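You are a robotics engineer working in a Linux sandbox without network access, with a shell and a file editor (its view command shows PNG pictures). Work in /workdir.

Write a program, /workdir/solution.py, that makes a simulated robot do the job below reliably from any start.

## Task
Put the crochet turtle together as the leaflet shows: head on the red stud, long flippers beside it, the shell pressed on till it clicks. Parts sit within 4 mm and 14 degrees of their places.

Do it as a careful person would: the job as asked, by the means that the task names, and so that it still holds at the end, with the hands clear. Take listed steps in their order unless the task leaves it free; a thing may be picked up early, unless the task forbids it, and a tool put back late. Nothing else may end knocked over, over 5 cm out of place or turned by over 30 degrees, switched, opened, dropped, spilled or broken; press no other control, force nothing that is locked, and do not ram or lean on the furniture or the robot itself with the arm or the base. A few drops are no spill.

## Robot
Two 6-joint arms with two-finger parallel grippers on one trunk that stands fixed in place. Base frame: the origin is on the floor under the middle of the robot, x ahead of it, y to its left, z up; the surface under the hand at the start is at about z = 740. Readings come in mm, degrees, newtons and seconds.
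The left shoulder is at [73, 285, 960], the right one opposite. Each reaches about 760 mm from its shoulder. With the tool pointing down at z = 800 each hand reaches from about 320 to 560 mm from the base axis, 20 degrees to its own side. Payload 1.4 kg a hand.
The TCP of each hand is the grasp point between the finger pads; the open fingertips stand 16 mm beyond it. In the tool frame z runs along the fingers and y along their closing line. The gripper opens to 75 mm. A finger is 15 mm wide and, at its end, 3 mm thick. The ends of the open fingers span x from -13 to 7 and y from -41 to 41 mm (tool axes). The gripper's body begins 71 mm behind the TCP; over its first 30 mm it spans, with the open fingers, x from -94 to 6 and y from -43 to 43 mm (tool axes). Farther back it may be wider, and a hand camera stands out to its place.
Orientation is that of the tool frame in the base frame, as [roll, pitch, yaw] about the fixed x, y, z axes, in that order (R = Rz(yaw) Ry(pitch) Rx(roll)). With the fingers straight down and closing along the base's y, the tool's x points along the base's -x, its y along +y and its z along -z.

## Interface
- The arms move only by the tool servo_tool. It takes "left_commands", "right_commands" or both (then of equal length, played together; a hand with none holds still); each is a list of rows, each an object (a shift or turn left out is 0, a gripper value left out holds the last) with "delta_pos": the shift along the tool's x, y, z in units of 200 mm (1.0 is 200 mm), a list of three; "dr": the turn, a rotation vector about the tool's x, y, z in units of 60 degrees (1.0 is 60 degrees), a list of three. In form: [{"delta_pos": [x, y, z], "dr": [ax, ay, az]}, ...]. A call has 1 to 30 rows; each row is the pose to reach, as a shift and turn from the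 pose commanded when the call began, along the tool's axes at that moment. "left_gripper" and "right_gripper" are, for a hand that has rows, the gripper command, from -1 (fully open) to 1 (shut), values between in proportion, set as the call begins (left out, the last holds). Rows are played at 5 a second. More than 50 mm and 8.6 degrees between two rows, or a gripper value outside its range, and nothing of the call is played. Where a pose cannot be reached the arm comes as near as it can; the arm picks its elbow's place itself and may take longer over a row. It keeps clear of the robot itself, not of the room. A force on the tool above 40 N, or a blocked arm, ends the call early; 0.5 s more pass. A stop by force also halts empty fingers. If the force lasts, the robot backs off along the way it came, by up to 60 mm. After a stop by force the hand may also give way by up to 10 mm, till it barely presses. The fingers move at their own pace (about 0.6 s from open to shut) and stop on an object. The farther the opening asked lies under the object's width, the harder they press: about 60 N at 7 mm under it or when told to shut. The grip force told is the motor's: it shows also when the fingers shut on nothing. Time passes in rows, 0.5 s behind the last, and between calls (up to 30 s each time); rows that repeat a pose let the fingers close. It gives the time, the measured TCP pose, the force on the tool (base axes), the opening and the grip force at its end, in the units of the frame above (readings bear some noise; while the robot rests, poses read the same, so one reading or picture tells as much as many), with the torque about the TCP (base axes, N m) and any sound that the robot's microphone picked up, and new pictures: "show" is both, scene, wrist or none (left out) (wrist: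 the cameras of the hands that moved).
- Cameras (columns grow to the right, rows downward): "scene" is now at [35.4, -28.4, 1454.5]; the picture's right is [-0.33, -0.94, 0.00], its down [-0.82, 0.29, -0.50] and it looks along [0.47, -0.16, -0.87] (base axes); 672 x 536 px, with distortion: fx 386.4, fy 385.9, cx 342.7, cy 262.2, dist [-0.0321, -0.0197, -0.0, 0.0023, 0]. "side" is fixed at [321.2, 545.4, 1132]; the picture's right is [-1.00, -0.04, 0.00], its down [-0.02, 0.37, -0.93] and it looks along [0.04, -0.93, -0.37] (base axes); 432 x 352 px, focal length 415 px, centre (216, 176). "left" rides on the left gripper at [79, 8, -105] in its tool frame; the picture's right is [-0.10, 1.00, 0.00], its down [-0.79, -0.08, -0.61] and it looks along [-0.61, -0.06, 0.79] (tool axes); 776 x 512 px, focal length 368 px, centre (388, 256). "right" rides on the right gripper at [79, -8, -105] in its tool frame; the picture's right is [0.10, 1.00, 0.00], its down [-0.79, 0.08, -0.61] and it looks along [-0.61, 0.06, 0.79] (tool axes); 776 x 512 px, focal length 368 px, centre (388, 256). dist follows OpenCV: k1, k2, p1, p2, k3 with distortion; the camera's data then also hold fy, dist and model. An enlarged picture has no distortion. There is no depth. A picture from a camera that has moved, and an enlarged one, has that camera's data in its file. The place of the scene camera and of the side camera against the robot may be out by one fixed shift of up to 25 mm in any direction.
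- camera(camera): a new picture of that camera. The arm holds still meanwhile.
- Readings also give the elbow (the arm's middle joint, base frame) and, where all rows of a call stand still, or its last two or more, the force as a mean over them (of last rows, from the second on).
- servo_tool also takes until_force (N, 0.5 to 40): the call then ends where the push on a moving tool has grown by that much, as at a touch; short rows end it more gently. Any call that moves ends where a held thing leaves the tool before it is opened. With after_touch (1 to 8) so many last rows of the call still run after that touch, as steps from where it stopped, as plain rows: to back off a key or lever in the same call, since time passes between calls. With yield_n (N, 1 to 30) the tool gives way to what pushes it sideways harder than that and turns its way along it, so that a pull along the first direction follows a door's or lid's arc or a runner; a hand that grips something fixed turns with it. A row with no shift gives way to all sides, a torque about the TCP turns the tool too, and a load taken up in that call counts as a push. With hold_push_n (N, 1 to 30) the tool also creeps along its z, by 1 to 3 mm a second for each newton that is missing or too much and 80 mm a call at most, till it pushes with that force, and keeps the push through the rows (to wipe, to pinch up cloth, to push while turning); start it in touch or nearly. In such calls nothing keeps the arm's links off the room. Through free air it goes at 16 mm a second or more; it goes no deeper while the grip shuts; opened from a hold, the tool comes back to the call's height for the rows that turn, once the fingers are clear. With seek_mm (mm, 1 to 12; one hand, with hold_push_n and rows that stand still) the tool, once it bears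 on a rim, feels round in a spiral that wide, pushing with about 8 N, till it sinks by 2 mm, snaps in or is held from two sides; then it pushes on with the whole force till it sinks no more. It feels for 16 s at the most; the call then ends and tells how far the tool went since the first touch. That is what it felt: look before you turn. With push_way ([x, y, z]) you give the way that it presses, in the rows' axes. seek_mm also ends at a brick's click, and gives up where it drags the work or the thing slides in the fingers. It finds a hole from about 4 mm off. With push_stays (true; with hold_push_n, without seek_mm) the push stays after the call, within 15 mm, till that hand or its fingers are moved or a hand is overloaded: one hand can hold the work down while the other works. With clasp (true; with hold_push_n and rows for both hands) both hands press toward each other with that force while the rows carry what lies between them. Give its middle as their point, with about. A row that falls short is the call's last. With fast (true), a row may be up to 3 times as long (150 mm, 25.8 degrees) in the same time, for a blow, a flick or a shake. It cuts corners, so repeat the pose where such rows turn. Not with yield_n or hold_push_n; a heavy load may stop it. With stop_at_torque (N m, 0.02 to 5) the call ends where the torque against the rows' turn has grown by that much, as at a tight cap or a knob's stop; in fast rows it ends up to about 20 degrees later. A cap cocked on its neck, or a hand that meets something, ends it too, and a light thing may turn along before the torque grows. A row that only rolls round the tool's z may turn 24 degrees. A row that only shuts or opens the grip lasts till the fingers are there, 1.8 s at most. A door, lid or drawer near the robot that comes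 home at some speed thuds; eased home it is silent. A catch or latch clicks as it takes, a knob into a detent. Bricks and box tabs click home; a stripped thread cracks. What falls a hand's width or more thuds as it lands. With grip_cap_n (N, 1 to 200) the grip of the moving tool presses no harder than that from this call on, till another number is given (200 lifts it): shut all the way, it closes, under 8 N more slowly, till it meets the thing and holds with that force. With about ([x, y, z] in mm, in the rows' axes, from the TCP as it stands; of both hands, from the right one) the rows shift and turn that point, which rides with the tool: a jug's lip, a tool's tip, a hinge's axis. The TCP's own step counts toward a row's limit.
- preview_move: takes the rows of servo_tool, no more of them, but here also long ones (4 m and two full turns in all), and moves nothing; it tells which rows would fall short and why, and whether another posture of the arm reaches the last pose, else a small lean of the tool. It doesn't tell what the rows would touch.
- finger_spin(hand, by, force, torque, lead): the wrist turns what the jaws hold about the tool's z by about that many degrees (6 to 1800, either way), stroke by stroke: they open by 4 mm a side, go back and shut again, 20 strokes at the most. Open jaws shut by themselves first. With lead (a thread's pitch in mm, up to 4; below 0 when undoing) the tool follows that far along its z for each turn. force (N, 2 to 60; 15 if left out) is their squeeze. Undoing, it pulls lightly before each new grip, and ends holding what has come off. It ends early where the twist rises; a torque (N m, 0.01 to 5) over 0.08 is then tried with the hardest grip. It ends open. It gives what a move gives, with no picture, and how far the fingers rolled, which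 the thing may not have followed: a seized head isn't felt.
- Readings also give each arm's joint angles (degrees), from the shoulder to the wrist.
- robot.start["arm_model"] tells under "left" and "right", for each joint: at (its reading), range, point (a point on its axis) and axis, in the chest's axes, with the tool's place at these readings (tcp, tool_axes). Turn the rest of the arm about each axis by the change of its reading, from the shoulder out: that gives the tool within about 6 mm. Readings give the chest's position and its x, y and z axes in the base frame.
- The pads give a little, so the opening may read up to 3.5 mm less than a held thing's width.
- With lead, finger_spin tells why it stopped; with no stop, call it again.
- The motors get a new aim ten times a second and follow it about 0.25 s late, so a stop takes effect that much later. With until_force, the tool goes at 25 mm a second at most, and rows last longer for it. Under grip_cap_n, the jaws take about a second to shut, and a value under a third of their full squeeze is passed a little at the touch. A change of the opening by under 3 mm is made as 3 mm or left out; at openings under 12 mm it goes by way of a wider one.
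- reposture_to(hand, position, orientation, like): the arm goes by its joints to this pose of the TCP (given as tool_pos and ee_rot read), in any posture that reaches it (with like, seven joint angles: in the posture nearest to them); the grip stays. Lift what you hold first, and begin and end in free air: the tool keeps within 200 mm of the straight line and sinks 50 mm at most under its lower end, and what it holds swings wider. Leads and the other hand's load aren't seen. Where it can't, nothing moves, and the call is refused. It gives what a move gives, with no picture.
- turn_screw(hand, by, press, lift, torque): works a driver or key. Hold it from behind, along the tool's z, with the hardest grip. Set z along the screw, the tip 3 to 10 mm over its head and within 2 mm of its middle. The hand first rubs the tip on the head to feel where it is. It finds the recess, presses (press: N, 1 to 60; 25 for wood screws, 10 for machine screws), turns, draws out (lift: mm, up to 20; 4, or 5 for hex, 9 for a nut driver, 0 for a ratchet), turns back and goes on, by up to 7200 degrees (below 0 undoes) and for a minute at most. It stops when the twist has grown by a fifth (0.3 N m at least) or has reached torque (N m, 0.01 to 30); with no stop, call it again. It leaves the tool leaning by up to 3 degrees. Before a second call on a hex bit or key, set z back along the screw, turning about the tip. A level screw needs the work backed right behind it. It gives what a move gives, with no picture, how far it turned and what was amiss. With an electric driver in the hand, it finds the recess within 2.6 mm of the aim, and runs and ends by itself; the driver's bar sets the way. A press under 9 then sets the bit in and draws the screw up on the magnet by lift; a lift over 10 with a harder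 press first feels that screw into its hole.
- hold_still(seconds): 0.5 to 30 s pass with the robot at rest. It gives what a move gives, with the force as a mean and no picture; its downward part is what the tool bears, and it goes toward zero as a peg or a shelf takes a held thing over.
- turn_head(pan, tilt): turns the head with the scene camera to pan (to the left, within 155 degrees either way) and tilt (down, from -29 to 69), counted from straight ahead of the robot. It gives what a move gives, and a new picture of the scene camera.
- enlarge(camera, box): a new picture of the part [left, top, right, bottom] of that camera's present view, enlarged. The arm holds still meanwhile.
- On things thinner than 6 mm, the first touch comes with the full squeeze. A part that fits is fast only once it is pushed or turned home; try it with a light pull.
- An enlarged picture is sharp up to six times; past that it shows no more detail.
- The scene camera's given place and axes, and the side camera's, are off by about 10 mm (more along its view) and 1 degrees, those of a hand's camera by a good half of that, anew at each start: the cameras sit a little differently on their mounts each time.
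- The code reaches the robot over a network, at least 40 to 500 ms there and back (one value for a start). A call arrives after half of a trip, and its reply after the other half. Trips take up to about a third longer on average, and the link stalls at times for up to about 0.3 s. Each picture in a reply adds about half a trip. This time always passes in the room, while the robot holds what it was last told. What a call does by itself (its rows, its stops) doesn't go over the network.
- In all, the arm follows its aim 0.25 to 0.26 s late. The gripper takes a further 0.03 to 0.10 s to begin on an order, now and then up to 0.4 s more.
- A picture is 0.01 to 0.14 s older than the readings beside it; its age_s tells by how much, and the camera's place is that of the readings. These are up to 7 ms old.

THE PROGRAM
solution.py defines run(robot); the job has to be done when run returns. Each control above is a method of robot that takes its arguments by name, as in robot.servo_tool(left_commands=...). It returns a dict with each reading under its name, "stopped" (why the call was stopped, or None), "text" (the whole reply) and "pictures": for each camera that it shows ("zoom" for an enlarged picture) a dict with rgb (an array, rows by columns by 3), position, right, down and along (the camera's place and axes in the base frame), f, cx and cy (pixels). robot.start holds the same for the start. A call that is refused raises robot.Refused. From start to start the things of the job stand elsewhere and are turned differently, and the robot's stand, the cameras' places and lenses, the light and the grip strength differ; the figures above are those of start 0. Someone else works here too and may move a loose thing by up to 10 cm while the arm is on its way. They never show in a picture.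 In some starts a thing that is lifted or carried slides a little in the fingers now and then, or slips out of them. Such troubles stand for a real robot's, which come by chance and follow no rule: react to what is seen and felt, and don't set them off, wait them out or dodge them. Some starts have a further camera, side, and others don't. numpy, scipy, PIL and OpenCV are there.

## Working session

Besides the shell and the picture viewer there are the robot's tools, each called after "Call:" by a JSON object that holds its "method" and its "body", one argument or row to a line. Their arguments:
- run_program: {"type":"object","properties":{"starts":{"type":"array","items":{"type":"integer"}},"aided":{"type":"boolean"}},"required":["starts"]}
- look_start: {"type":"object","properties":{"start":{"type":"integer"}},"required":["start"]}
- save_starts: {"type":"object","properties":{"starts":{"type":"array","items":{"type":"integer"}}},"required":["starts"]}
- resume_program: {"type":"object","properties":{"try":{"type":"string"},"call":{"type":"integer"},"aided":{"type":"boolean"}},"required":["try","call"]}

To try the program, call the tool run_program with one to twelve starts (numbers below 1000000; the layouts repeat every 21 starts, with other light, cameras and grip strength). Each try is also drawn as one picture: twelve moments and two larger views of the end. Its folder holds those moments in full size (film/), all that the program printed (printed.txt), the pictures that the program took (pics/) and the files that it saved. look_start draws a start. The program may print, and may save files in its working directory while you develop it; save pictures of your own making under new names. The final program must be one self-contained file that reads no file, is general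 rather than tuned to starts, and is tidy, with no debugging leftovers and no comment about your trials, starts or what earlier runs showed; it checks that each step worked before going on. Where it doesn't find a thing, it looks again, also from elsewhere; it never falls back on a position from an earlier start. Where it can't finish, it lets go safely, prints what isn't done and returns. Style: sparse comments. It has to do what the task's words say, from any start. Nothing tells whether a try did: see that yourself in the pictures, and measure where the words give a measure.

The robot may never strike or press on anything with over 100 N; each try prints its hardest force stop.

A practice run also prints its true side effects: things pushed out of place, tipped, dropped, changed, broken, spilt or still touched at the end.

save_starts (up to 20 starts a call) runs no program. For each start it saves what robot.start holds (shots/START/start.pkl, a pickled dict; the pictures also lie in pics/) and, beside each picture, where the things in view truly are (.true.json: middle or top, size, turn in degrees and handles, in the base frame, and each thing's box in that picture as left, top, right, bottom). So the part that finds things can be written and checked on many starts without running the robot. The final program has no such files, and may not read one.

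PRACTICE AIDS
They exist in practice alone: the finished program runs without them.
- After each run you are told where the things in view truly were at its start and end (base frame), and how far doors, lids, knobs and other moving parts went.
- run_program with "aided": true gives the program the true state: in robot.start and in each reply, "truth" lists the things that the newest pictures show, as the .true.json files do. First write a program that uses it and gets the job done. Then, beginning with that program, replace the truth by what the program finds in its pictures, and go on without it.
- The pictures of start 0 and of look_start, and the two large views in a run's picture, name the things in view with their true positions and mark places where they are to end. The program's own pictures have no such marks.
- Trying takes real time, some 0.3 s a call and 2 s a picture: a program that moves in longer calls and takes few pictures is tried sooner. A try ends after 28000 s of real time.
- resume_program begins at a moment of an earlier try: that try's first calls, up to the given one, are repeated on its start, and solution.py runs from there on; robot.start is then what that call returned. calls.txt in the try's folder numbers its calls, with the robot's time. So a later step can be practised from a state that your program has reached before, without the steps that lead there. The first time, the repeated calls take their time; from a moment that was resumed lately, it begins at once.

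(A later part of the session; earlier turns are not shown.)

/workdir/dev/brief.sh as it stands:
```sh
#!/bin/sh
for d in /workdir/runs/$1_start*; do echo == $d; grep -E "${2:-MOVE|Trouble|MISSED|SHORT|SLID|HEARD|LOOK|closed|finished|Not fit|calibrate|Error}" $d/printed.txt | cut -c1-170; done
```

Call:
{"method": "run_program", "body": {
  "starts": [33,31,34,22,28,25,26,27]
}}

```text
start 33: the program ran to its end; ended at 680 s after 503 calls; force stops 0; side effects: none; picture: runs/020_start33/film.png
truly, at the start (base frame, mm): turtle belly middle [412.0, -49.0, 757.0], turned -71.0 degrees; turtle head middle [249.0, -235.0, 758.0], turned 37.0 degrees; turtle tail middle [463.0, 189.0, 748.0], turned -8.0 degrees; long flipper middle [379.0, 231.0, 749.0], turned -83.0 degrees; short flipper middle [492.0, 95.0, 750.0], turned 142.0 degrees; long flipper middle [351.0, -262.0, 749.0], turned -73.0 degrees; short flipper middle [275.0, 66.0, 750.0], turned 172.0 degrees; turtle shell middle [481.0, -290.0, 770.0], turned 106.0 degrees; leaflet middle [689.0, -80.0, 873.0], turned -90.0 degrees; skein middle [365.0, 565.0, 753.0], turned -60.0 degrees; skein middle [445.0, 565.0, 753.0], turned -20.0 degrees; leaflet middle [689.0, 380.0, 873.0], turned -90.0 degrees; skein middle [525.0, 565.0, 753.0], turned 20.0 degrees
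truly, at the end (base frame, mm): turtle belly middle [395.0, -45.0, 757.0], turned -77.0 degrees; turtle head middle [412.0, -114.0, 759.0], turned -76.0 degrees; turtle tail middle [381.0, 21.0, 748.0], turned 102.0 degrees; long flipper middle [343.0, -105.0, 749.0], turned -131.0 degrees; short flipper middle [436.0, 8.0, 750.0], turned 52.0 degrees; long flipper middle [469.0, -76.0, 749.0], turned -21.0 degrees; short flipper middle [336.0, -14.0, 750.0], turned 152.0 degrees; turtle shell middle [395.0, -45.0, 792.0], turned 27.0 degrees
truly, parts that move: teal kit box right side turns from 90 (shut) to 0 (open) degrees: 0 at the start, 0 to 0 on the way, 0 at the end; teal kit box right front ear turns from 90 (shut) to 0 (open) degrees: -0 at the start, -0 to -0 on the way, -0 at the end; teal kit box right back ear turns from 90 (shut) to 0 (open) degrees: 0 at the start, 0 to 0 on the way, 0 at the end
shell 0.66 [ 0.3  0.6  0.5  0.1 -0.   1. ] z 3.0 tilt 0.6
[467]  at grasp [ 0.4 -0.7  0.2 -0.1 -0.   0.2] [0.1, 0.3, 0.8]
[468]  gripped 26.4 [ 1.2 -0.7  2.2 -0.  -0.1  0. ]
[470]    load 0.65 [-0.9 -0.4 -0.3 -0.1  0.1 -0.1] 26.4
[470]  travel right 3 0 24
[473]    load 0.57 [ 0.1 -0.1 -0.1 -0.2 -0.1 -0.1] 26.4
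[473]   shell 0.71 belly [ 2.4  0.8  0.  -0.1 -0.  -0.2] rel [ -0.4  -1.8  54.3  -0.6   0.1 136.8]
[479]    load 0.61 [ 0.  -0.  -0.  -0.1  0.  -0. ] 26.4
[479]   shell 0.74 belly [-0.2  0.1  0.1  0.1 -0.1  0.1] rel [  0.6  -0.4  41.7  -0.3  -0.4 136.9]
[481]    load 0.61 [ 0.  -0.  -0.   0.  -0.1  0. ] 26.4
[481]   shell 0.71 belly [-0.4 -0.1 -0.4 -0.  -0.  -0. ] rel [  0.4   0.   41.6  -0.1  -0.5 136.9]
[481]    step [ 0.1 -0.4 41.6] [ 0.2  0.1 -2.3] [-1.5, -1.7, -0.1]
[483]    load 0.59 [ 0.1 -0.  -0.   0.  -0.1  0.1] 26.4
[483]   shell 0.73 belly [-0.2  0.   0.1  0.   0.1  0. ] rel [ -0.    0.8  39.5   0.   -0.6 137. ]
[483]    step [ 0.7  0.1 39.5] [-0.4 -0.1 -3.1] [-0.8, -0.4, -0.2]
[485]    load 0.63 [-0.  0.  0. -0.  0.  0.] 26.4
[485]   shell 0.72 belly [-0.6 -0.3 -0.  -0.   0.   0.1] rel [ -0.6   2.   37.5   0.3  -0.9 137. ]
[485]    step [ 1.7  0.9 37.5] [-1.6 -1.3 -3.9] [0.5, 0.3, 0.6]
[487]    load 0.59 [-0.1 -0.   0.   0.   0.2 -0.1] 26.4
[487]   shell 0.68 belly [ 0.  -0.   0.2  0.1  0.  -0. ] rel [  0.8  -1.1  34.1  -0.4  -0.4 136.9]
[487]    step [-0.9 -1.2 34.1] [-1.  -0.4 -1.1] [0.3, 0.0, -0.1]
[489]    load 0.6 [ 0.1 -0.  -0.  -0.  -0.2  0. ] 26.4
[489]   shell 0.69 belly [-0.2 -0.3 -0.1 -0.1  0.  -0. ] rel [  0.3  -0.1  33.9  -0.   -0.6 137. ]
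[489]    step [-0.1 -0.5 33.9] [-0.5  0.1 -3.6] [-0.8, 0.2, 0.5]
[491]    load 0.61 [-0.   0.   0.1 -0.1  0.1  0.1] 26.4
[491]   shell 0.68 belly [ 0.1  0.1  0.   0.   0.  -0. ] rel [  0.1   0.4  30.9  -0.3  -0.6 137.1]
[491]    step [ 0.4 -0.2 30.9] [-1.1  0.2 -3.4] [-0.7, -0.1, 0.1]
[493]    load 0.62 [-0.   0.  -0.   0.   0.   0.1] 26.4
[493]   shell 0.68 belly [-0.4  0.1  0.1 -0.  -0.   0. ] rel [  0.    0.5  28.1  -0.3  -0.6 137.1]
[493]    step [ 0.4 -0.  28.1] [-1.6 -0.1 -3.5] [0.1, -0.2, 0.6]
[494]   press [ 0.1  0.1 25.1] [-0.5, 0.4, 0.3] False
[495]   press [-0.4  0.3 23.6] [4.4, 3.2, 1.5] False
[496]   press [-0.5  0.3 22.6] [-0.9, 0.1, 3.8] False
[497]   press [-0.5  0.4 22.1] [1.0, 1.2, 6.0] False
[498] HEARD snap
[498]   press [-0.3  0.8 21.6] [5.6, 3.7, 7.7] True
[502]  closed 0.65 0.68 [  0.8  -1.3  22.9  -0.3   0.7 131.5]
[502]  travel right 1 0 32
The turtle is finished.

start 31: the program ran to its end; ended at 921 s after 501 calls; force stops 0; side effects: none; picture: runs/020_start31/film.png
truly, at the start (base frame, mm): turtle belly middle [409.0, -110.0, 757.0], turned -155.0 degrees; turtle head middle [241.0, -439.0, 758.0], turned 97.0 degrees; turtle tail middle [401.0, 152.0, 748.0], turned -35.0 degrees; long flipper middle [264.0, 78.0, 749.0], turned 89.0 degrees; short flipper middle [327.0, 32.0, 750.0], turned 95.0 degrees; long flipper middle [342.0, -261.0, 749.0], turned -159.0 degrees; short flipper middle [269.0, -121.0, 750.0], turned -16.0 degrees; turtle shell middle [488.0, -335.0, 770.0], turned -178.0 degrees; leaflet middle [680.0, -202.0, 873.0], turned -91.0 degrees; leaflet middle [689.0, 280.0, 873.0], turned -90.0 degrees; skein middle [365.0, 465.0, 753.0], turned -60.0 degrees
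truly, at the end (base frame, mm): turtle belly middle [381.0, -119.0, 757.0], turned 133.0 degrees; turtle head middle [332.0, -67.0, 759.0], turned 133.0 degrees; turtle tail middle [428.0, -168.0, 748.0], turned -46.0 degrees; long flipper middle [396.0, -40.0, 749.0], turned 79.0 degrees; short flipper middle [448.0, -115.0, 750.0], turned 3.0 degrees; long flipper middle [302.0, -129.0, 749.0], turned -173.0 degrees; short flipper middle [374.0, -186.0, 750.0], turned -97.0 degrees; turtle shell middle [381.0, -119.0, 792.0], turned 30.0 degrees; skein middle [365.0, 465.0, 753.0], turned -60.0 degrees; skein middle [445.0, 465.0, 753.0], turned -20.0 degrees
truly, parts that move: teal kit box right side turns from 90 (shut) to 0 (open) degrees: 0 at the start, 0 to 0 on the way, 0 at the end; teal kit box right front ear turns from 90 (shut) to 0 (open) degrees: -0 at the start, -0 to -0 on the way, -0 at the end; teal kit box right back ear turns from 90 (shut) to 0 (open) degrees: 0 at the start, 0 to 0 on the way, 0 at the end
  0. ] rel [   1.6    0.3   39.2   -0.1   -0.  -103.3]
[474]    step [-1.3  0.9 39.2] [ 0.6 -0.6 -0.6] [0.0, 0.4, -0.2]
[476]    load 0.64 [ 0.   0.   0.   0.  -0.  -0.1] 27.1
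[476]   shell 0.75 belly [-0.4  0.2 -0.1 -0.  -0.  -0. ] rel [   1.6    0.3   39.2   -0.1   -0.1 -103.4]
[476]    step [-1.2  0.9 39.2] [ 1.6 -1.  -1. ] [-0.4, -0.2, -0.2]
[478]    load 0.6 [ 0.   0.  -0.   0.1  0.  -0.2] 27.1
[478]   shell 0.75 belly [ 0.3  0.2 -0.1  0.1 -0.  -0. ] rel [  -0.2   -1.3   39.3   -0.2   -0.2 -103.6]
[478]    step [ 1.1  0.6 39.3] [ 0.9 -1.6 -1.6] [-1.3, -0.6, -0.6]
[480]    load 0.62 [-0.   0.   0.   0.   0.  -0.1] 27.1
[480]   shell 0.77 belly [-0.1 -0.4  0.1 -0.  -0.   0. ] rel [  -0.2   -1.3   39.3   -0.2   -0.3 -103.7]
[480]    step [ 1.2  0.6 39.3] [-0.5 -2.4 -2.1] [0.9, 0.8, 0.1]
[482]    load 0.62 [-0.  -0.   0.  -0.  -0.   0.1] 27.1
[482]   shell 0.78 belly [ 0.2 -0.  -0.  -0.   0.   0. ] rel [   0.4    1.4   37.2    0.1    0.  -103.6]
[482]    step [-1.2 -0.7 37.2] [ 0.5 -2.  -0.5] [1.2, 1.3, -0.9]
[484]    load 0.62 [ 0.   0.   0.   0.  -0.   0.1] 27.1
[484]   shell 0.76 belly [-0.1  0.2 -0.1  0.1  0.  -0. ] rel [   0.1    1.    37.1    0.    -0.1 -103.5]
[484]    step [-0.7 -0.7 37.1] [ 1.3 -1.1 -0.8] [-1.0, -0.4, -0.1]
[486]    load 0.64 [ 0.  -0.  -0.   0.  -0.  -0.1] 27.1
[486]   shell 0.75 belly [ 0.8 -0.1 -0.2 -0.  -0.   0. ] rel [  -0.4    0.2   35.8   -0.1   -0.2 -103.7]
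[486]    step [ 0.2 -0.6 35.8] [ 1.7 -1.1 -2.1] [1.3, 0.7, 1.0]
[488]    load 0.63 [ 0.   0.   0.   0.  -0.1 -0.2] 27.1
[488]   shell 0.79 belly [-0.2  0.1  0.3 -0.  -0.   0. ] rel [  -0.7   -0.7   33.9   -0.2   -0.3 -103.8]
[488]    step [ 1.  -0.1 33.9] [ 0.6 -0.8 -3.3] [-1.1, -0.1, 0.1]
[490]    load 0.64 [ 0.  0. -0. -0. -0.  0.] 27.1
[490]   shell 0.81 belly [-0.1 -0.2 -0.4  0.   0.   0. ] rel [  -0.5   -0.4   32.3   -0.3   -0.3 -103.8]
[490]    step [ 0.7 -0.2 32.3] [-0.3 -0.6 -4.2] [-0.8, 0.0, 0.5]
[492]    load 0.63 [-0.  -0.   0.   0.   0.1 -0.2] 27.1
[492]   shell 0.76 belly [ 0.4  0.3  0.  -0.   0.   0.1] rel [  -0.5   -0.4   28.4   -0.2   -0.3 -104. ]
[492]    step [ 0.7 -0.1 28.4] [-0.5 -0.6 -3. ] [-0.4, 0.4, 0.3]
[493]   press [ 0.3  0.3 24.3] [0.3, 0.1, 1.2] False
[494]   press [ 0.6 -0.2 23.2] [-0.2, 0.4, 2.7] False
[495]   press [ 0.6 -0.3 22.8] [0.0, 0.1, 5.2] False
[496] HEARD snap
[496]   press [ 0.9 -0.6 21.8] [1.2, 1.5, 8.5] True
[500]  closed 0.63 0.69 [  -0.1    0.8   23.1    0.5    0.7 -108.4]
[500]  travel right 1 0 30
The turtle is finished.

start 34: the program ran to its end; ended at 724 s after 506 calls; force stops 0; side effects: none; picture: runs/020_start34/film.png
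truly, at the start (base frame, mm): turtle belly middle [489.0, 31.0, 757.0], turned 173.0 degrees; turtle head middle [395.0, -187.0, 758.0], turned 69.0 degrees; turtle tail middle [326.0, -64.0, 748.0], turned -11.0 degrees; long flipper middle [320.0, 186.0, 749.0], turned 0.0 degrees; short flipper middle [429.0, 189.0, 750.0], turned -8.0 degrees; long flipper middle [508.0, -122.0, 749.0], turned -45.0 degrees; short flipper middle [310.0, 99.0, 750.0], turned -108.0 degrees; turtle shell middle [529.0, -248.0, 770.0], turned -2.0 degrees; leaflet middle [732.0, -63.0, 873.0], turned -89.0 degrees; skein middle [415.0, 565.0, 753.0], turned -60.0 degrees
truly, at the end (base frame, mm): turtle belly middle [381.0, -19.0, 757.0], turned -73.0 degrees; turtle head middle [401.0, -88.0, 759.0], turned -74.0 degrees; turtle tail middle [361.0, 47.0, 748.0], turned 107.0 degrees; long flipper middle [331.0, -82.0, 749.0], turned -128.0 degrees; short flipper middle [319.0, 8.0, 750.0], turned 157.0 degrees; long flipper middle [456.0, -47.0, 749.0], turned -22.0 degrees; short flipper middle [418.0, 38.0, 750.0], turned 57.0 degrees; turtle shell middle [381.0, -19.0, 792.0], turned 7.0 degrees
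54) 0.64 0.67 [-0.6 -0.1 -0.8  0.2 -0.3 -2.2]
[467]  inspect ('long', -54) 0.64 0.72 [-0.1 -0.7 -0.2  0.3 -0.5 -1.2]
[467]  inspect ('short', 130) 0.64 0.88 [ 0.3  0.4 -0.1  0.1 -1.   0.2]
[467]  inspect ('short', -130) 0.64 0.76 [ 0.3 -0.3 -0.9 -0.6 -1.1 -0.3]
[467]  inspect ('tail', 180) 0.64 0.68 [ 0.   0.3 -1.1  0.8  0.1  0.1]
[467]  travel left 1 0 31
[469]  sight left shell 0.65 [-0.3  3.5  0.1  0.7  1.2 -0. ] z 0.1 tilt 1.4
[471]  sight left shell 0.7 [-0.1 -0.2 -0.9  0.1  0.1 -0.1] z -0.7 tilt 1.5
[475]  at grasp [ 0.5 -0.1  0.2  0.   0.3  0. ] [-1.0, 0.4, 0.0]
[476]  gripped 27.0 [0.4 0.  0.3 0.1 0.3 0. ]
[478]    load 0.64 [-0.3  0.2  0.4  0.2  0.1  0.1] 27.0
[478]  travel left 2 0 18
[482]    load 0.61 [ 0.4 -0.3 -0.1 -0.6 -0.8 -0.1] 27.0
[482]   shell 0.73 belly [ 0.7 -0.3  0.6  0.1 -0.1 -0. ] rel [ -0.7  -0.5  58.6  -0.6  -0.7 -17. ]
[486]    load 0.59 [ 0.  -0.   0.  -0.1 -0.  -0.1] 27.0
[486]   shell 0.75 belly [ 0.3 -0.4 -0.1 -0.   0.   0. ] rel [ -0.4  -0.1  41.7  -0.2   0.2 -17.3]
[488]    load 0.61 [-0. -0.  0.  0. -0. -0.] 26.8
[488]   shell 0.76 belly [-0.  -0.1  0.1 -0.  -0.  -0.1] rel [  0.8  -0.2  40.7  -0.1   0.  -17.3]
[488]    step [ 0.2 -0.7 40.7] [-0.   0.5 -1.8] [1.1, -0.1, 0.6]
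[490]    load 0.61 [ 0.  -0.  -0.  -0.   0.  -0.1] 26.8
[490]   shell 0.73 belly [-0.2  0.1 -0.3  0.   0.   0.1] rel [  0.9  -0.1  38.7  -0.2  -0.  -17.4]
[490]    step [ 0.2 -0.8 38.7] [-0.3  1.  -2.4] [0.8, 0.4, -0.4]
[492]    load 0.59 [-0.  -0.   0.  -0.   0.   0.1] 26.8
[492]   shell 0.75 belly [-0.2  0.3 -0.2 -0.  -0.1 -0. ] rel [  0.1  -0.5  35.7  -0.1   0.1 -17.3]
[492]    step [-0.4 -0.  35.7] [-0.1  0.9 -2. ] [0.5, 0.0, 0.3]
[494]    load 0.59 [-0.  -0.   0.   0.  -0.  -0.1] 26.8
[494]   shell 0.69 belly [ 0.1  0.4  0.1 -0.  -0.  -0. ] rel [  0.2  -0.5  32.5  -0.1   0.  -17.4]
[494]    step [-0.3 -0.2 32.5] [-0.1  0.9 -1.6] [0.7, -0.3, 0.8]
[496]    load 0.59 [-0. -0. -0.  0.  0. -0.] 26.8
[496]   shell 0.73 belly [ 0.   0.1  0.2 -0.1  0.   0.1] rel [ -0.4  -0.6  29.4  -0.    0.2 -17.4]
[496]    step [-0.6  0.4 29.4] [ 0.3  0.7 -1.6] [2.9, -3.2, -0.3]
[497]   press [-0.2 -0.3 25.7] [-0.6, 0.9, 0.2] False
[498]   press [-0.3 -0.2 22.7] [-0.2, 0.2, 1.3] False
[499]   press [-0.1 -0.5 22.5] [4.3, -5.1, 4.2] False
[500]   press [ 0.2 -0.3 21.9] [1.1, -2.6, 6.2] False
[501] HEARD snap
[501]   press [-0.4 -0.6 21. ] [3.1, -3.7, 9.1] True
[505]  closed 0.67 0.71 [ -0.3   0.2  22.2   0.7   1.3 -17.1]
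[505]  travel left 1 0 31
The turtle is finished.

start 22: the program ran to its end; ended at 663 s after 488 calls; force stops 0; side effects: none; picture: runs/020_start22/film.png
truly, at the start (base frame, mm): turtle belly middle [456.0, -68.0, 757.0], turned -135.0 degrees; turtle head middle [335.0, -282.0, 758.0], turned 17.0 degrees; turtle tail middle [599.0, 19.0, 748.0], turned 90.0 degrees; long flipper middle [320.0, 16.0, 749.0], turned 68.0 degrees; short flipper middle [416.0, 101.0, 750.0], turned 40.0 degrees; long flipper middle [418.0, -301.0, 749.0], turned -94.0 degrees; short flipper middle [308.0, -84.0, 750.0], turned -177.0 degrees; turtle shell middle [529.0, -371.0, 770.0], turned -76.0 degrees
truly, at the end (base frame, mm): turtle belly middle [394.0, -104.0, 757.0], turned -34.0 degrees; turtle head middle [454.0, -144.0, 759.0], turned -34.0 degrees; turtle tail middle [338.0, -67.0, 748.0], turned 146.0 degrees; long flipper middle [469.0, -77.0, 749.0], turned 20.0 degrees; short flipper middle [330.0, -123.0, 750.0], turned -164.0 degrees; long flipper middle [398.0, -185.0, 749.0], turned -87.0 degrees; short flipper middle [387.0, -38.0, 750.0], turned 97.0 degrees; turtle shell middle [394.0, -104.0, 792.0], turned 14.0 degrees; skein middle [415.0, 465.0, 753.0], turned -60.0 degrees
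truly, parts that move: teal kit box right front ear turns from 90 (shut) to 0 (open) degrees: -0 at the start, -0 to -0 on the way, -0 at the end; teal kit box right side turns from 90 (shut) to 0 (open) degrees: 0 at the start, 0 to 0 on the way, 0 at the end; teal kit box right back ear turns from 90 (shut) to 0 (open) degrees: 0 at the start, 0 to 0 on the way, 0 at the end; teal kit box right lid wing turns from 90 (shut) to 0 (open) degrees: 0 at the start, 0 to 0 on the way, 0 at the end
57 [ 6.5 -2.5 -0.8 -0.1  1.1 -0.5] z -0.8 tilt 1.1
[449]  sight right shell 0.59 [ 0.5  0.4 -0.7  0.1 -0.5 -0.4] z -1.5 tilt 0.6
[454]  at grasp [-0.3  0.2 -0.1 -0.   0.1  0.1] [-3.9, -0.7, -0.6]
[455]  gripped 26.3 [-0.3 -0.2 -0.4 -0.   0.1  0.1]
[457]    load 0.59 [-0.7 -0.3  0.4 -0.   0.1 -0.1] 26.3
[457]  travel right 5 0 32
[460]    load 0.65 [ 0.5  0.  -0.2  0.1 -0.8  0. ] 26.3
[460]   shell 0.74 belly [0.4 0.2 0.4 0.1 0.  0. ] rel [ 0.4 -1.7 53.8  0.  -0.3 62.6]
[464]    load 0.6 [ 0.   0.  -0.1  0.   0.1 -0.1] 26.3
[464]   shell 0.76 belly [-0.1 -0.3 -0.3  0.  -0.  -0. ] rel [-0.3  1.3 42.   0.1 -0.4 63. ]
[466]    load 0.63 [-0.   0.   0.1  0.  -0.1 -0. ] 26.3
[466]   shell 0.78 belly [ 0.3 -0.2 -0.1 -0.   0.  -0. ] rel [-1.2 -0.7 39.  -0.  -0.3 63. ]
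[466]    step [-1.4 -0.1 39. ] [1.  0.3 0.4] [1.0, -0.1, 1.5]
[468]    load 0.6 [ 0.   0.  -0.  -0.   0.   0.1] 26.3
[468]   shell 0.76 belly [ 0.2 -0.3 -0.1 -0.   0.  -0.1] rel [-1.1 -0.5 38.5 -0.  -0.4 63.3]
[468]    step [-1.1  0.  38.5] [2.1 0.7 0.4] [-0.6, -0.6, -0.1]
[470]    load 0.61 [-0.   0.   0.   0.   0.   0.2] 26.3
[470]   shell 0.76 belly [ 0.7 -0.3  0.5  0.  -0.  -0.1] rel [-0.7  0.2 36.8 -0.1 -0.3 63.5]
[470]    step [-0.4  0.4 36.8] [2.  0.8 1.2] [-1.0, -0.5, -0.7]
[472]    load 0.62 [ 0.  -0.  -0.   0.1 -0.1 -0. ] 26.3
[472]   shell 0.78 belly [-0.   0.2 -0.3 -0.   0.   0. ] rel [-0.1  1.3 36.1  0.2 -0.5 63.6]
[472]    step [ 0.7  0.9 36.1] [ 1.5 -0.1 -0.7] [-0.6, -0.2, -0.4]
[474]    load 0.61 [-0.   0.   0.  -0.   0.1 -0. ] 26.3
[474]   shell 0.74 belly [ 0.3 -0.6  0.1  0.   0.  -0.1] rel [-0.3  0.3 34.8  0.  -0.4 63.6]
[474]    step [-0.1  0.2 34.8] [1.5 0.2 0.1] [0.1, 0.5, 0.1]
[476]    load 0.62 [ 0.   0.   0.  -0.  -0.1  0.1] 26.3
[476]   shell 0.73 belly [ 0.   0.4 -0.1 -0.   0.  -0. ] rel [ 0.3  0.6 33.   0.2 -0.6 63.8]
[476]    step [ 0.6  0.1 33. ] [ 0.8 -0.1 -0.8] [0.9, 1.9, 0.1]
[478]    load 0.6 [-0.1 -0.   0.   0.   0.2  0.2] 26.3
[478]   shell 0.75 belly [-0.5 -0.3 -0.1 -0.   0.   0.1] rel [-0.1 -0.3 30.   0.  -0.4 64. ]
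[478]    step [-0.2 -0.4 30. ] [ 1.3  0.1 -0.5] [0.6, 0.5, 0.6]
[479]   press [ 0.  -0.3 26.3] [0.2, -0.2, 0.7] False
[480]   press [ 0.2 -0.7 23.4] [-2.7, -0.5, 0.7] False
[481]   press [ 0.4 -0.4 22.6] [1.0, 1.6, 3.7] False
[482]   press [ 0.2 -0.2 21.9] [1.3, 1.3, 7.3] False
[483] HEARD snap
[483]   press [ 0.5  0.1 21. ] [1.1, 0.9, 8.8] True
[487]  closed 0.56 0.69 [-0.  -0.4 22.5 -0.3  0.3 63.8]
[487]  travel right 1 0 34
The turtle is finished.

start 28: the program ran to its end; ended at 598 s after 413 calls; force stops 0; side effects: none; picture: runs/020_start28/film.png
truly, at the start (base frame, mm): turtle belly middle [533.0, -202.0, 757.0], turned -88.0 degrees; turtle head middle [366.0, -393.0, 758.0], turned -66.0 degrees; turtle tail middle [593.0, -86.0, 748.0], turned -165.0 degrees; long flipper middle [550.0, 29.0, 749.0], turned 95.0 degrees; short flipper middle [489.0, -36.0, 750.0], turned 85.0 degrees; long flipper middle [387.0, -241.0, 749.0], turned 65.0 degrees; short flipper middle [366.0, -93.0, 750.0], turned 10.0 degrees; turtle shell middle [596.0, -429.0, 770.0], turned -63.0 degrees
truly, at the end (base frame, mm): turtle belly middle [392.0, -145.0, 757.0], turned -41.0 degrees; turtle head middle [446.0, -192.0, 759.0], turned -41.0 degrees; turtle tail middle [340.0, -101.0, 748.0], turned 140.0 degrees; long flipper middle [385.0, -225.0, 749.0], turned -95.0 degrees; short flipper middle [325.0, -155.0, 750.0], turned -171.0 degrees; long flipper middle [469.0, -126.0, 749.0], turned 14.0 degrees; short flipper middle [392.0, -78.0, 750.0], turned 90.0 degrees; turtle shell middle [392.0, -145.0, 792.0], turned -134.0 degrees; skein middle [465.0, 415.0, 753.0], turned -60.0 degrees; skein middle [545.0, 415.0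, 753.0], turned -20.0 degrees; teal kit box right front ear middle [404.0, 510.0, 741.0], turned to -0.0 degrees (shut 90.0, open 0.0)
truly, parts that move: teal kit box right front ear turns from 90 (shut) to 0 (open) degrees: -0 at the start, -0 to -0 on the way, -0 at the end; teal kit box right back ear turns from 90 (shut) to 0 (open) degrees: 0 at the start, 0 to 0 on the way, 0 at the end; teal kit box right side turns from 90 (shut) to 0 (open) degrees: 0 at the start, 0 to 0 on the way, 0 at the end
1 -0.3  0.1]
[382]    load 0.69 [-0.9  0.  -1.1  0.1  0.2  0.2] 26.2
[382]  travel right 5 0 30
[385]    load 0.68 [-0.   0.2  0.1  0.5 -0.1  0. ] 26.2
[385]   shell 0.81 belly [ 0.7 -0.4  0.2  0.1 -0.1  0.1] rel [ -1.8  -1.2  56.3  -0.3  -0.1 -29.5]
[388]    load 0.65 [-0.   0.1 -0.1  0.3  0.   0.1] 26.2
[388]   shell 0.79 belly [ 1.  -0.3 -0.2  0.  -0.1 -0.2] rel [ -0.7   1.4  44.    0.9  -0.4 -29.7]
[390]    load 0.66 [-0.  -0.1  0.1 -0.1 -0.1  0.2] 26.2
[390]   shell 0.77 belly [ 0.4 -0.1 -0.1  0.  -0.  -0.1] rel [ -0.8   0.6  41.4   0.8  -0.5 -29.5]
[390]    step [-0.2  0.9 41.4] [-0.1 -0.6  0. ] [0.0, 0.3, 0.2]
[392]    load 0.64 [ 0.   0.  -0.  -0.  -0.   0.2] 26.2
[392]   shell 0.77 belly [-0.1 -0.2  0.1  0.  -0.   0. ] rel [ -0.1   0.9  39.4   0.8  -0.5 -29.3]
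[392]    step [ 0.4  0.6 39.4] [-0.2 -1.1 -1. ] [0.3, 0.6, -0.3]
[394]    load 0.65 [ 0.  -0.2  0.1 -0.5 -0.1 -0.1] 26.2
[394]   shell 0.81 belly [-0.  -0.1  0.  -0.1  0.   0. ] rel [ -0.5  -2.3  36.    0.1  -0.5 -29.4]
[394]    step [-1.9 -1.5 36. ] [ 1.2  0.2 -0.4] [-0.1, -0.4, 0.0]
[396]    load 0.67 [-0.  -0.   0.  -0.   0.   0.1] 26.2
[396]   shell 0.78 belly [-0.6  0.3 -0.2 -0.   0.   0. ] rel [ -0.   -1.7  35.3   0.1  -0.4 -29.3]
[396]    step [-1.2 -1.4 35.3] [2.6 1.  0.1] [-1.4, -0.4, -0.4]
[398]    load 0.63 [-0.   0.2 -0.1  0.6  0.1 -0. ] 26.2
[398]   shell 0.79 belly [-0.1 -0.1  0.2 -0.   0.   0. ] rel [  0.9   0.6  34.1   0.7  -0.5 -29.3]
[398]    step [ 1.1 -0.2 34.1] [2.  1.4 0.5] [-2.1, -0.6, 0.0]
[400]    load 0.64 [ 0. -0. -0. -0. -0.  0.] 26.2
[400]   shell 0.79 belly [-0.1  0.2 -0.1  0.  -0.   0.1] rel [  0.9   0.5  33.9   0.7  -0.5 -29.3]
[400]    step [ 1.  -0.3 33.9] [ 1.   1.4 -2. ] [-0.4, 0.0, 0.5]
[402]    load 0.64 [ 0.  -0.1  0.  -0.2 -0.1  0.2] 26.2
[402]   shell 0.77 belly [-0.   0.2  0.1  0.   0.  -0. ] rel [  0.5   0.2  31.8   0.6  -0.5 -29.1]
[402]    step [ 0.5 -0.3 31.8] [ 0.3  1.6 -2.8] [-0.1, 0.2, 1.6]
[404]    load 0.64 [-0.  -0.1 -0.  -0.2 -0.   0.1] 26.2
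[404]   shell 0.71 belly [-0.3 -0.1 -0.1 -0.1 -0.1 -0. ] rel [  0.5   0.1  26.8   0.4  -0.4 -29. ]
[404]    step [ 0.4 -0.3 26.8] [-0.   1.6 -0.5] [0.8, -0.6, 0.8]
[405]   press [ 0.1  0.4 23.9] [-0.6, -1.5, 1.3] False
[406]   press [-0.   0.5 23.4] [0.4, 0.1, 5.1] False
[407]   press [-0.1  0.5 22.6] [1.2, 0.4, 6.6] False
[408] HEARD snap
[408]   press [-0.3  0.4 22.2] [1.3, 0.0, 8.8] True
[412]  closed 0.64 0.69 [ -0.1  -0.9  23.2  -1.    0.2 -30.2]
[412]  travel right 1 0 30
The turtle is finished.

start 25: the program ran to its end; ended at 672 s after 440 calls; force stops 0; side effects: none; picture: runs/020_start25/film.png
truly, at the start (base frame, mm): turtle belly middle [367.0, -229.0, 757.0], turned -102.0 degrees; turtle head middle [332.0, -383.0, 758.0], turned -42.0 degrees; turtle tail middle [540.0, 80.0, 748.0], turned -120.0 degrees; long flipper middle [324.0, 89.0, 749.0], turned 104.0 degrees; short flipper middle [380.0, -23.0, 750.0], turned 143.0 degrees; long flipper middle [422.0, -370.0, 749.0], turned -94.0 degrees; short flipper middle [284.0, -104.0, 750.0], turned 85.0 degrees; turtle shell middle [543.0, -357.0, 770.0], turned -52.0 degrees; leaflet middle [739.0, -230.0, 873.0], turned -90.0 degrees
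truly, at the end (base frame, mm): turtle belly middle [372.0, -163.0, 757.0], turned -44.0 degrees; turtle head middle [424.0, -213.0, 759.0], turned -44.0 degrees; turtle tail middle [324.0, -116.0, 748.0], turned 136.0 degrees; long flipper middle [361.0, -242.0, 749.0], turned -98.0 degrees; short flipper middle [379.0, -96.0, 750.0], turned 84.0 degrees; long flipper middle [451.0, -149.0, 749.0], turned 10.0 degrees; short flipper middle [306.0, -169.0, 750.0], turned -175.0 degrees; turtle shell middle [372.0, -163.0, 792.0], turned 68.0 degrees; skein middle [415.0, 415.0, 753.0], turned -60.0 degrees; skein middle [495.0, 415.0, 753.0], turned -20.0 degrees; teal kit box right front ear middle [354.0, 510.0, 741.0], turned to -0.0 degrees (shut 90.0, open 0.0)
truly, parts that move: teal kit box right front ear turns from 90 (shut) to 0 (open) degrees: -0 at the start, -0 to -0 on the way, -0 at the end; teal kit box right side turns from 90 (shut) to 0 (open) degrees: 0 at the start, 0 to 0 on the way, 0 at the end; teal kit box right back ear turns from 90 (shut) to 0 (open) degrees: 0 at the start, 0 to 0 on the way, 0 at the end
54) 0.58 0.72 [ 0.1  0.1 -0.5 -0.5 -0.4  0.3]
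[403]  inspect ('long', -54) 0.58 0.66 [-0.6  0.6 -1.5  0.7 -0.6 -0.9]
[403]  inspect ('short', 130) 0.58 0.84 [ 0.7 -0.3 -0.8  0.9 -0.9 -2.3]
[403]  inspect ('short', -130) 0.58 0.61 [ 0.2 -0.3  0.3  0.3 -0.1 -0.8]
[403]  inspect ('tail', 180) 0.58 0.81 [ 0.3 -0.5 -1.1  0.3  0.1 -0.2]
[403]  travel right 1 0 14
[405]  sight right shell 0.65 [ 1.9  0.1  0.3  0.2  0.8 -5.6] z 0.3 tilt 0.8
[407]  sight right shell 0.7 [ 0.1  0.5 -0.4  0.2  0.1  0.3] z -0.1 tilt 1.0
[410]  at grasp [ 0.2 -0.2 -0.5 -0.1 -0.1 -0. ] [0.6, 0.3, 0.2]
[411]  gripped 26.5 [ 1.  -0.5  0.8 -0.   0.1  0.1]
[413]    load 0.66 [-0.9 -0.1 -0.1  0.1 -0.2 -0.1] 26.5
[413]  travel right 5 0 35
[416]    load 0.64 [ 0.4 -0.2 -0.2 -0.7 -0.8  0.2] 26.5
[416]   shell 0.77 belly [-1.1  0.6  0.1  0.1 -0.   0.2] rel [  0.6  -0.1  55.5   0.3  -0.7 103.2]
[420]    load 0.61 [ 0.   0.1 -0.   0.1 -0.   0.1] 26.5
[420]   shell 0.78 belly [ 0.1 -0.3  0.   0.  -0.1 -0. ] rel [ -0.4   1.3  42.3  -0.4  -1.2 104. ]
[422]    load 0.62 [-0.   0.   0.1  0.   0.   0.3] 26.5
[422]   shell 0.74 belly [ 0.4 -0.1 -0.1 -0.  -0.  -0. ] rel [ -0.9  -0.2  39.5  -0.4  -1.  104.3]
[422]    step [-0.7  0.3 39.5] [ 0.3 -0.1  0.2] [0.5, 0.3, 0.1]
[424]    load 0.6 [-0.   0.  -0.   0.   0.1  0.1] 26.5
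[424]   shell 0.77 belly [ 0.4 -0.2  0.1  0.  -0.  -0.1] rel [ -0.9  -0.2  36.4  -0.4  -0.9 104.5]
[424]    step [-0.7  0.3 36.4] [0.8 0.1 0.4] [0.8, -0.2, 1.3]
[426]    load 0.59 [ 0. -0. -0.  0. -0.  0.] 26.5
[426]   shell 0.77 belly [ 0.1 -0.1 -0.2 -0.1  0.1  0. ] rel [ -0.6   0.5  33.7  -0.3  -0.9 104.5]
[426]    step [ 0.   0.6 33.7] [ 0.7 -0.4  0.4] [0.4, -0.3, 0.3]
[428]    load 0.6 [-0.  -0.  -0.  -0.   0.   0.2] 26.5
[428]   shell 0.75 belly [ 0.2 -0.3  0.  -0.  -0.  -0.1] rel [ -0.1   0.5  31.9  -0.5  -1.1 104.9]
[428]    step [ 0.4  0.3 31.9] [ 0.4 -0.4 -0.6] [-0.1, -0.4, 0.5]
[430]    load 0.58 [-0.  0.  0. -0.  0.  0.] 26.5
[430]   shell 0.79 belly [ 0.1  0.1  0.1 -0.  -0.1 -0.1] rel [ -0.3  -0.2  28.3  -0.4  -1.1 104.9]
[430]    step [-0.3 -0.1 28.3] [ 0.5 -0.3  0.2] [2.0, 0.0, -0.1]
[431]   press [ 0.5 -0.3 24.8] [3.9, 2.3, 0.0] False
[432]   press [-0.1  0.4 23.5] [1.2, 0.3, 3.1] False
[433]   press [-0.1  0.3 22.5] [2.2, 0.2, 6.2] False
[434]   press [ 0.   0.2 22.2] [1.6, 1.2, 8.7] False
[435] HEARD snap
[435]   press [ 0.2  0.8 21.2] [1.7, 0.7, 8.6] True
[439]  closed 0.65 0.64 [ -0.5  -1.   23.6  -0.3   1.1 105. ]
[439]  travel right 1 0 31
The turtle is finished.

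start 26: the program ran to its end; ended at 599 s after 326 calls; force stops 0; side effects: none; picture: runs/020_start26/film.png
truly, at the start (base frame, mm): turtle belly middle [447.0, -50.0, 757.0], turned -94.0 degrees; turtle head middle [286.0, -57.0, 758.0], turned 166.0 degrees; turtle tail middle [422.0, 247.0, 748.0], turned -160.0 degrees; long flipper middle [305.0, 255.0, 749.0], turned 84.0 degrees; short flipper middle [401.0, 85.0, 750.0], turned 178.0 degrees; long flipper middle [326.0, -174.0, 749.0], turned 123.0 degrees; short flipper middle [260.0, 110.0, 750.0], turned -98.0 degrees; turtle shell middle [488.0, -240.0, 770.0], turned -108.0 degrees; skein middle [365.0, 565.0, 753.0], turned -60.0 degrees; leaflet middle [689.0, 380.0, 873.0], turned -90.0 degrees; skein middle [445.0, 565.0, 753.0], turned -20.0 degrees; leaflet middle [698.0, -70.0, 873.0], turned -91.0 degrees; skein middle [525.0, 565.0, 753.0], turned 20.0 degrees
truly, at the end (base frame, mm): turtle belly middle [379.0, 36.0, 757.0], turned 79.0 degrees; turtle head middle [393.0, 107.0, 759.0], turned 78.0 degrees; turtle tail middle [422.0, 247.0, 748.0], turned -160.0 degrees; long flipper middle [452.0, 70.0, 749.0], turned 25.0 degrees; short flipper middle [364.0, 63.0, 767.0], turned -8.0 degrees; long flipper middle [325.0, 96.0, 749.0], turned 133.0 degrees; short flipper middle [319.0, 4.0, 750.0], turned -152.0 degrees; turtle shell middle [488.0, -240.0, 770.0], turned -108.0 degrees
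truly, parts that move: teal kit box right side turns from 90 (shut) to 0 (open) degrees: 0 at the start, 0 to 0 on the way, 0 at the end; teal kit box right front ear turns from 90 (shut) to 0 (open) degrees: -0 at the start, -0 to -0 on the way, -0 at the end; teal kit box right back ear turns from 90 (shut) to 0 (open) degrees: 0 at the start, 0 to 0 on the way, 0 at the end; teal kit box right lid wing turns from 90 (shut) to 0 (open) degrees: 0 at the start, 0 to 0 on the way, 0 at the end
e: the short flipper isn't where it was seen
[297]  travel left 1 0 31
[301] survey [('belly', [382.0, 33.0], 80), ('shell', [496.0, -242.0], 0), ('tail', [448.0, 256.0], -159), ('short', [363.0, 22.0], 43)] [('head', 0), ('long', 54), ('long', -54), ('short', 130)]
[301] seat costs [[inf, 0.0], [0.0, inf]]
[301] MOVE left short (180, 0, 0) [ 311. -125.] 120 None
[301]  travel left 1 0 27
[303]  sight left short 0.31 [ 60.2 -19.9  -8.2 -28.   -3.7 -12.1] z 9.8 tilt 28.1
Trouble: the short flipper isn't where it was seen
[303]  travel left 1 0 31
[306] survey [('belly', [382.0, 33.0], 80), ('shell', [496.0, -242.0], 0), ('tail', [448.0, 256.0], -158), ('short', [359.0, 25.0], 39)] [('head', 0), ('long', 54), ('long', -54), ('short', 130)]
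[306] seat costs [[inf, 0.0], [0.0, inf]]
[306] MOVE right short (0, -15, 0) [286. -75.] -60 None
[306]  travel right 1 0 29
[308]  sight right short 0.2 [26.  33.8 12.4  0.2  0.2  4.2] z 30.4 tilt 0.3
Trouble: the short flipper isn't where it was seen
[308]  travel right 1 0 30
[312] survey [('belly', [376.0, 41.0], 80), ('shell', [490.0, -233.0], 0), ('tail', [441.0, 263.0], -158), ('short', [345.0, 46.0], 21)] [('head', 0), ('long', 54), ('long', -54), ('short', 130)]
[312] seat costs [[inf, 0.0], [0.0, inf]]
[312] MOVE left short (0, 0, 0) [253. -65.] -30 None
[312]  travel left 1 0 27
[314]  sight left short 0.34 [ 59.  -16.1  -5.3  -0.4  -0.3   4.5] z 12.7 tilt 0.5
Trouble: the short flipper isn't where it was seen
[314]  travel left 1 0 31
[317] survey [('belly', [376.0, 41.0], 80), ('shell', [490.0, -233.0], 0), ('tail', [441.0, 263.0], -158), ('short', [345.0, 45.0], 22)] [('head', 0), ('long', 54), ('long', -54), ('short', 130)]
[317] seat costs [[inf, 0.0], [0.0, inf]]
[317] MOVE left short (0, 15, 0) [228.  10.] 60 None
[317]  travel left 1 0 11
[319]  sight left short 0.29 [-49.4 -26.1  -7.6  -6.1  13.    5.4] z 10.4 tilt 14.4
Trouble: the short flipper isn't where it was seen
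[319]  travel left 1 0 31
[323] survey [('belly', [380.0, 37.0], 80), ('shell', [494.0, -237.0], 0), ('tail', [445.0, 260.0], -158), ('short', [346.0, 54.0], 6)] [('head', 0), ('long', 54), ('long', -54), ('short', 130)]
[323] seat costs [[inf, 0.0], [0.0, inf]]
[323] MOVE left short (0, -30, 0) [282. -69.] -60 None
[323]  travel left 1 0 44
[325]  sight left short 0.3 [ 16.1   6.1 -21.1 -32.2   3.4 -14.7] z -3.1 tilt 32.3
Trouble: the short flipper isn't where it was seen
[325]  travel left 1 0 31
Not fitted: short flipper, tail, shell

start 27: the program ran to its end; ended at 955 s after 549 calls; force stops 0; side effects: none; picture: runs/020_start27/film.png
truly, at the start (base frame, mm): turtle belly middle [503.0, 196.0, 757.0], turned -175.0 degrees; turtle head middle [261.0, -279.0, 758.0], turned 8.0 degrees; turtle tail middle [395.0, 0.0, 748.0], turned -97.0 degrees; long flipper middle [252.0, 140.0, 749.0], turned 33.0 degrees; short flipper middle [464.0, 69.0, 750.0], turned -114.0 degrees; long flipper middle [370.0, -205.0, 749.0], turned -177.0 degrees; short flipper middle [283.0, -12.0, 750.0], turned 113.0 degrees; turtle shell middle [459.0, -354.0, 770.0], turned -78.0 degrees; skein middle [365.0, 515.0, 753.0], turned -60.0 degrees; skein middle [445.0, 515.0, 753.0], turned -20.0 degrees; leaflet middle [689.0, 330.0, 873.0], turned -90.0 degrees; skein middle [525.0, 515.0, 753.0], turned 20.0 degrees; teal kit box right front ear middle [303.0, 610.0, 741.0], turned to -0.0 degrees (shut 90.0, open 0.0)
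truly, at the end (base frame, mm): turtle belly middle [378.0, 160.0, 757.0], turned 47.0 degrees; turtle head middle [427.0, 212.0, 759.0], turned 47.0 degrees; turtle tail middle [331.0, 111.0, 748.0], turned -134.0 degrees; long flipper middle [363.0, 238.0, 749.0], turned 101.0 degrees; short flipper middle [387.0, 94.0, 750.0], turned -82.0 degrees; long flipper middle [457.0, 150.0, 749.0], turned -8.0 degrees; short flipper middle [311.0, 163.0, 750.0], turned 178.0 degrees; turtle shell middle [378.0, 160.0, 792.0], turned -68.0 degrees; skein middle [365.0, 515.0, 753.0], turned -60.0 degrees; skein middle [445.0, 515.0, 753.0], turned -20.0 degrees
truly, parts that move: teal kit box right front ear turns from 90 (shut) to 0 (open) degrees: -0 at the start, -0 to -0 on the way, -0 at the end; teal kit box right back ear turns from 90 (shut) to 0 (open) degrees: 0 at the start, 0 to 0 on the way, 0 at the end; teal kit box right side turns from 90 (shut) to 0 (open) degrees: 0 at the start, 0 to 0 on the way, 0 at the end; teal kit box right lid wing turns from 90 (shut) to 0 (open) degrees: 0 at the start, 0 to 0 on the way, 0 at the end
 travel left 3 0 34
[520]    load 0.7 [ 0.1  0.3 -1.1  0.4 -0.3 -0.1] 26.4
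[520]   shell 0.85 belly [ 1.8  0.5  0.3 -0.  -0.   0.2] rel [  -2.7   -0.2   53.5    0.     0.1 -126.2]
[524]    load 0.72 [-0.  -0.   0.  -0.   0.  -0.1] 26.4
[524]   shell 0.82 belly [-0.6 -0.2 -0.4  0.  -0.  -0. ] rel [   1.2   -0.4   43.5   -0.3   -0.9 -126.7]
[526]    load 0.69 [-0.  -0.   0.  -0.   0.1 -0.2] 26.4
[526]   shell 0.84 belly [-0.1 -0.2  0.1 -0.  -0.  -0.1] rel [   0.6    1.2   39.8   -0.3   -0.8 -126.9]
[526]    step [-0.5  1.2 39.8] [ 0.3 -0.9  0.8] [-0.3, -0.2, 0.1]
[528]    load 0.68 [ 0.  -0.  -0.   0.  -0.  -0.1] 26.4
[528]   shell 0.84 belly [-0.6 -0.2  0.  -0.  -0.  -0. ] rel [   0.6    1.2   39.8   -0.3   -0.8 -127. ]
[528]    step [-0.5  1.2 39.8] [ 1.1 -1.6  0.3] [-0.8, 0.8, -0.5]
[530]    load 0.68 [-0.  -0.   0.  -0.  -0.  -0.1] 26.4
[530]   shell 0.84 belly [-0.2  0.  -0.2 -0.  -0.   0. ] rel [   0.4    1.7   38.2   -0.3   -0.5 -127.1]
[530]    step [-1.   1.4 38.2] [ 2.  -2.8  1.6] [-1.5, 0.5, -0.2]
[532]    load 0.7 [ 0.   0.  -0.1  0.1 -0.1 -0.1] 26.4
[532]   shell 0.84 belly [-0.3  0.2  0.1  0.1  0.  -0.1] rel [   0.7   -0.5   38.5   -0.3   -0.9 -127. ]
[532]    step [ 0.8  0.  38.5] [ 1.7 -2.7  0.6] [-1.4, 1.5, 0.0]
[534]    load 0.68 [ 0.   0.  -0.   0.   0.  -0.2] 26.4
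[534]   shell 0.80 belly [ 0.1 -0.4  0.  -0.  -0.  -0. ] rel [   0.9   -1.6   37.5   -0.3   -1.1 -127.3]
[534]    step [ 1.7 -0.5 37.5] [-0.2 -2.1 -1.2] [-0.4, 0.4, 0.3]
[536]    load 0.69 [-0.  -0.   0.  -0.1  0.   0.1] 26.4
[536]   shell 0.84 belly [ 0.   0.  -0.1 -0.1 -0.   0. ] rel [  -0.4    0.9   35.    -0.3   -0.6 -127.2]
[536]    step [-1.   0.3 35. ] [ 0.6 -2.2  0.9] [1.2, 0.5, 0.2]
[538]    load 0.68 [-0.  -0.   0.  -0.   0.  -0.3] 26.4
[538]   shell 0.83 belly [ 0.3  0.3 -0.2  0.  -0.   0.1] rel [  -0.1   -0.1   33.9   -0.3   -0.9 -127.5]
[538]    step [-0.  -0.2 33.9] [ 0.7 -2.5 -0.6] [-0.1, 0.2, 1.4]
[540]    load 0.66 [ 0.   0.  -0.   0.1 -0.  -0.1] 26.4
[540]   shell 0.86 belly [ 0.1  0.1  0.2 -0.  -0.   0. ] rel [  -0.1   -0.2   30.3   -0.4   -1.  -127.6]
[540]    step [ 0.  -0.3 30.3] [ 0.7 -2.4  0. ] [-0.2, -0.3, -0.1]
[541]   press [-0.3 -0.4 26.5] [-0.3, 0.0, 1.2] False
[542]   press [-0.2 -0.5 24. ] [0.6, -0.8, 0.9] False
[543]   press [-0.2 -0.5 23.5] [0.1, 0.0, 4.2] False
[544] HEARD snap
[544]   press [-0.4 -0.6 22.4] [1.3, 0.1, 6.6] True
[548]  closed 0.67 0.81 [  -0.3    0.6   23.    -0.2    0.7 -125.7]
[548]  travel left 1 0 32
The turtle is finished.
```

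```bash
cd /workdir && dev/brief.sh 020 'Trouble|MISSED|SHORT|LOOK|DROP|roomiest' | cut -c1-110; sed -n '/DROP short/,/^\[301\] MOVE/p' runs/020_start26/printed.txt | tail -32 | cut -c1-200
```

```text
== /workdir/runs/020_start22
[105] DROP long 0.86 [390.  -66.   55.7   0.4  -0.2  31.3]
Trouble: test drop
[115]  roomiest [75  0  8] 0.4666666666666667
Trouble: the long flipper isn't where it was seen
[127]  roomiest [55  0  8] 0.7333333333333333
[326] DROP tail 0.43 [390.7  51.5  20.8   0.8  -0.5  82.5]
Trouble: test drop
[415] DROP shell 0.61 [379.8 -99.4  58.4   0.2  -0.1 -30.3]
Trouble: test drop
== /workdir/runs/020_start25
Trouble: the belly isn't where it was seen
[289] DROP tail 0.85 [ 341.2 -129.2   34.8    0.1    0.   135.4]
Trouble: test drop
[300]  roomiest [46.   0.   7.5] 0.18333333333333332
[372] DROP shell 0.39 [ 369.3 -159.5   56.1   -0.2    0.3  -60.1]
Trouble: test drop
== /workdir/runs/020_start26
[158] DROP long 0.87 [426.6  52.9  34.3  -0.   -0.2  20.1]
Trouble: test drop
[167]  roomiest [55  0  8] 0.7333333333333333
Trouble: the long flipper isn't where it was seen
[289] DROP short 0.36 [343.8  31.4  56.8   0.   -0.5  19.9]
Trouble: test drop
Trouble: the short flipper isn't where it was seen
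Trouble: the short flipper isn't where it was seen
Trouble: the short flipper isn't where it was seen
Trouble: the short flipper isn't where it was seen
Trouble: the short flipper isn't where it was seen
Trouble: the short flipper isn't where it was seen
== /workdir/runs/020_start27
[162] DROP long 0.66 [406.8 138.   36.2   0.1   0.1 -24.4]
Trouble: test drop
[172]  roomiest [55  0  8] 0.7333333333333333
Trouble: the long flipper isn't where it was seen
[253] DROP short 0.6 [345.7 172.5  36.4  -0.1  -0.6 175.7]
Trouble: test drop
[263]  roomiest [48  0  8] 0.08333333333333333
[319]  MISSED [-0.2 -0.1 -0.7]
[406] DROP tail 0.34 [ 347.4  127.9   35.9   -0.3   -0.1 -133.7]
Trouble: test drop
[417]  roomiest [46.   0.   7.5] 0.18333333333333332
[494] DROP shell 1.02 [414.  -49.7  25.1  -1.4  -0.3  89.8]
Trouble: test drop
== /workdir/runs/020_start28
[26] DROP short 0.35 [331.7  11.3  26.5   0.   -0.4 -17.6]
Trouble: test drop
[310] DROP tail 1.09 [ 553.8 -169.    26.5   -0.4    1.9  -90.6]
Trouble: test drop
[362] DROP shell 0.55 [ 546.4 -365.4   23.5   -0.3    1.5    0.2]
Trouble: test drop
== /workdir/runs/020_start31
Trouble: the belly isn't where it was seen
[278] DROP short 0.66 [402.9 -90.4  55.6   0.4  -0.1  23.3]
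Trouble: test drop
[288]  roomiest [48  0  8] 0.6833333333333333
[421] DROP shell 0.51 [ 382.7 -120.3   56.2   -0.2    0.2   30.1]
Trouble: test drop
== /workdir/runs/020_start33
[130] DROP long 1.02 [ 413.8  -16.8   56.8   -0.3   -0.4 -122.9]
Trouble: test drop
[140]  roomiest [15.  0. 14.] 0.5333333333333333
[219] DROP short 0.89 [353.7 119.1  24.9   1.5   0.4  61.5]
Trouble: test drop
[373]  MISSED [0. 0. 0.]
[424] DROP shell 0.65 [387.9 -39.3  56.8  -0.    0.3  39.7]
Trouble: test drop
== /workdir/runs/020_start34
[69] DROP head 0.88 [395.8 -56.4  40.4   0.2   0.2 -73.4]
Trouble: test drop
[78]  roomiest [43  0 14] 0.06666666666666667
[263] DROP short 0.58 [318.7 161.8  24.1   0.4   0.2 -22.6]
Trouble: test drop
[340] DROP tail 0.71 [345.7 -41.2  55.4   0.   -0.3  79.1]
Trouble: test drop
Trouble: the tail isn't where it was seen
[357]  roomiest [15.  0. 14.] 0.9333333333333333
[437] DROP shell 0.92 [381.1 -20.4  54.8   0.1   0.7  99.5]
Trouble: test drop
[289] DROP short 0.36 [343.8  31.4  56.8   0.   -0.5  19.9]
Trouble: test drop
[292]  travel left 1 0 31
[295] survey [('belly', [380.0, 37.0], 80), ('shell', [494.0, -237.0], 0), ('tail', [445.0, 260.0], -158), ('short', [347.0, 56.0], 4)] [('head', 0), ('long', 54), ('long', -54), ('short', 130)]
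[295] seat costs [[inf, 0.0], [0.0, inf]]
[295] MOVE left short (0, -15, 0) [282. -69.] -60 None
[295]  travel left 1 0 44
[297]  sight left short 0.31 [ -2.7   3.9 -19.4 -42.8  -7.7 -19.1] z -1.4 tilt 43.3
Trouble: the short flipper isn't where it was seen
[297]  travel left 1 0 31
[301] survey [('belly', [382.0, 33.0], 80), ('shell', [496.0, -242.0], 0), ('tail', [448.0, 256.0], -159), ('short', [363.0, 22.0], 43)] [('head', 0), ('long', 54), ('long', -54), ('short', 130)]
[301] seat costs [[inf, 0.0], [0.0, inf]]
[301] MOVE left short (180, 0, 0) [ 311. -125.] 120 None
```

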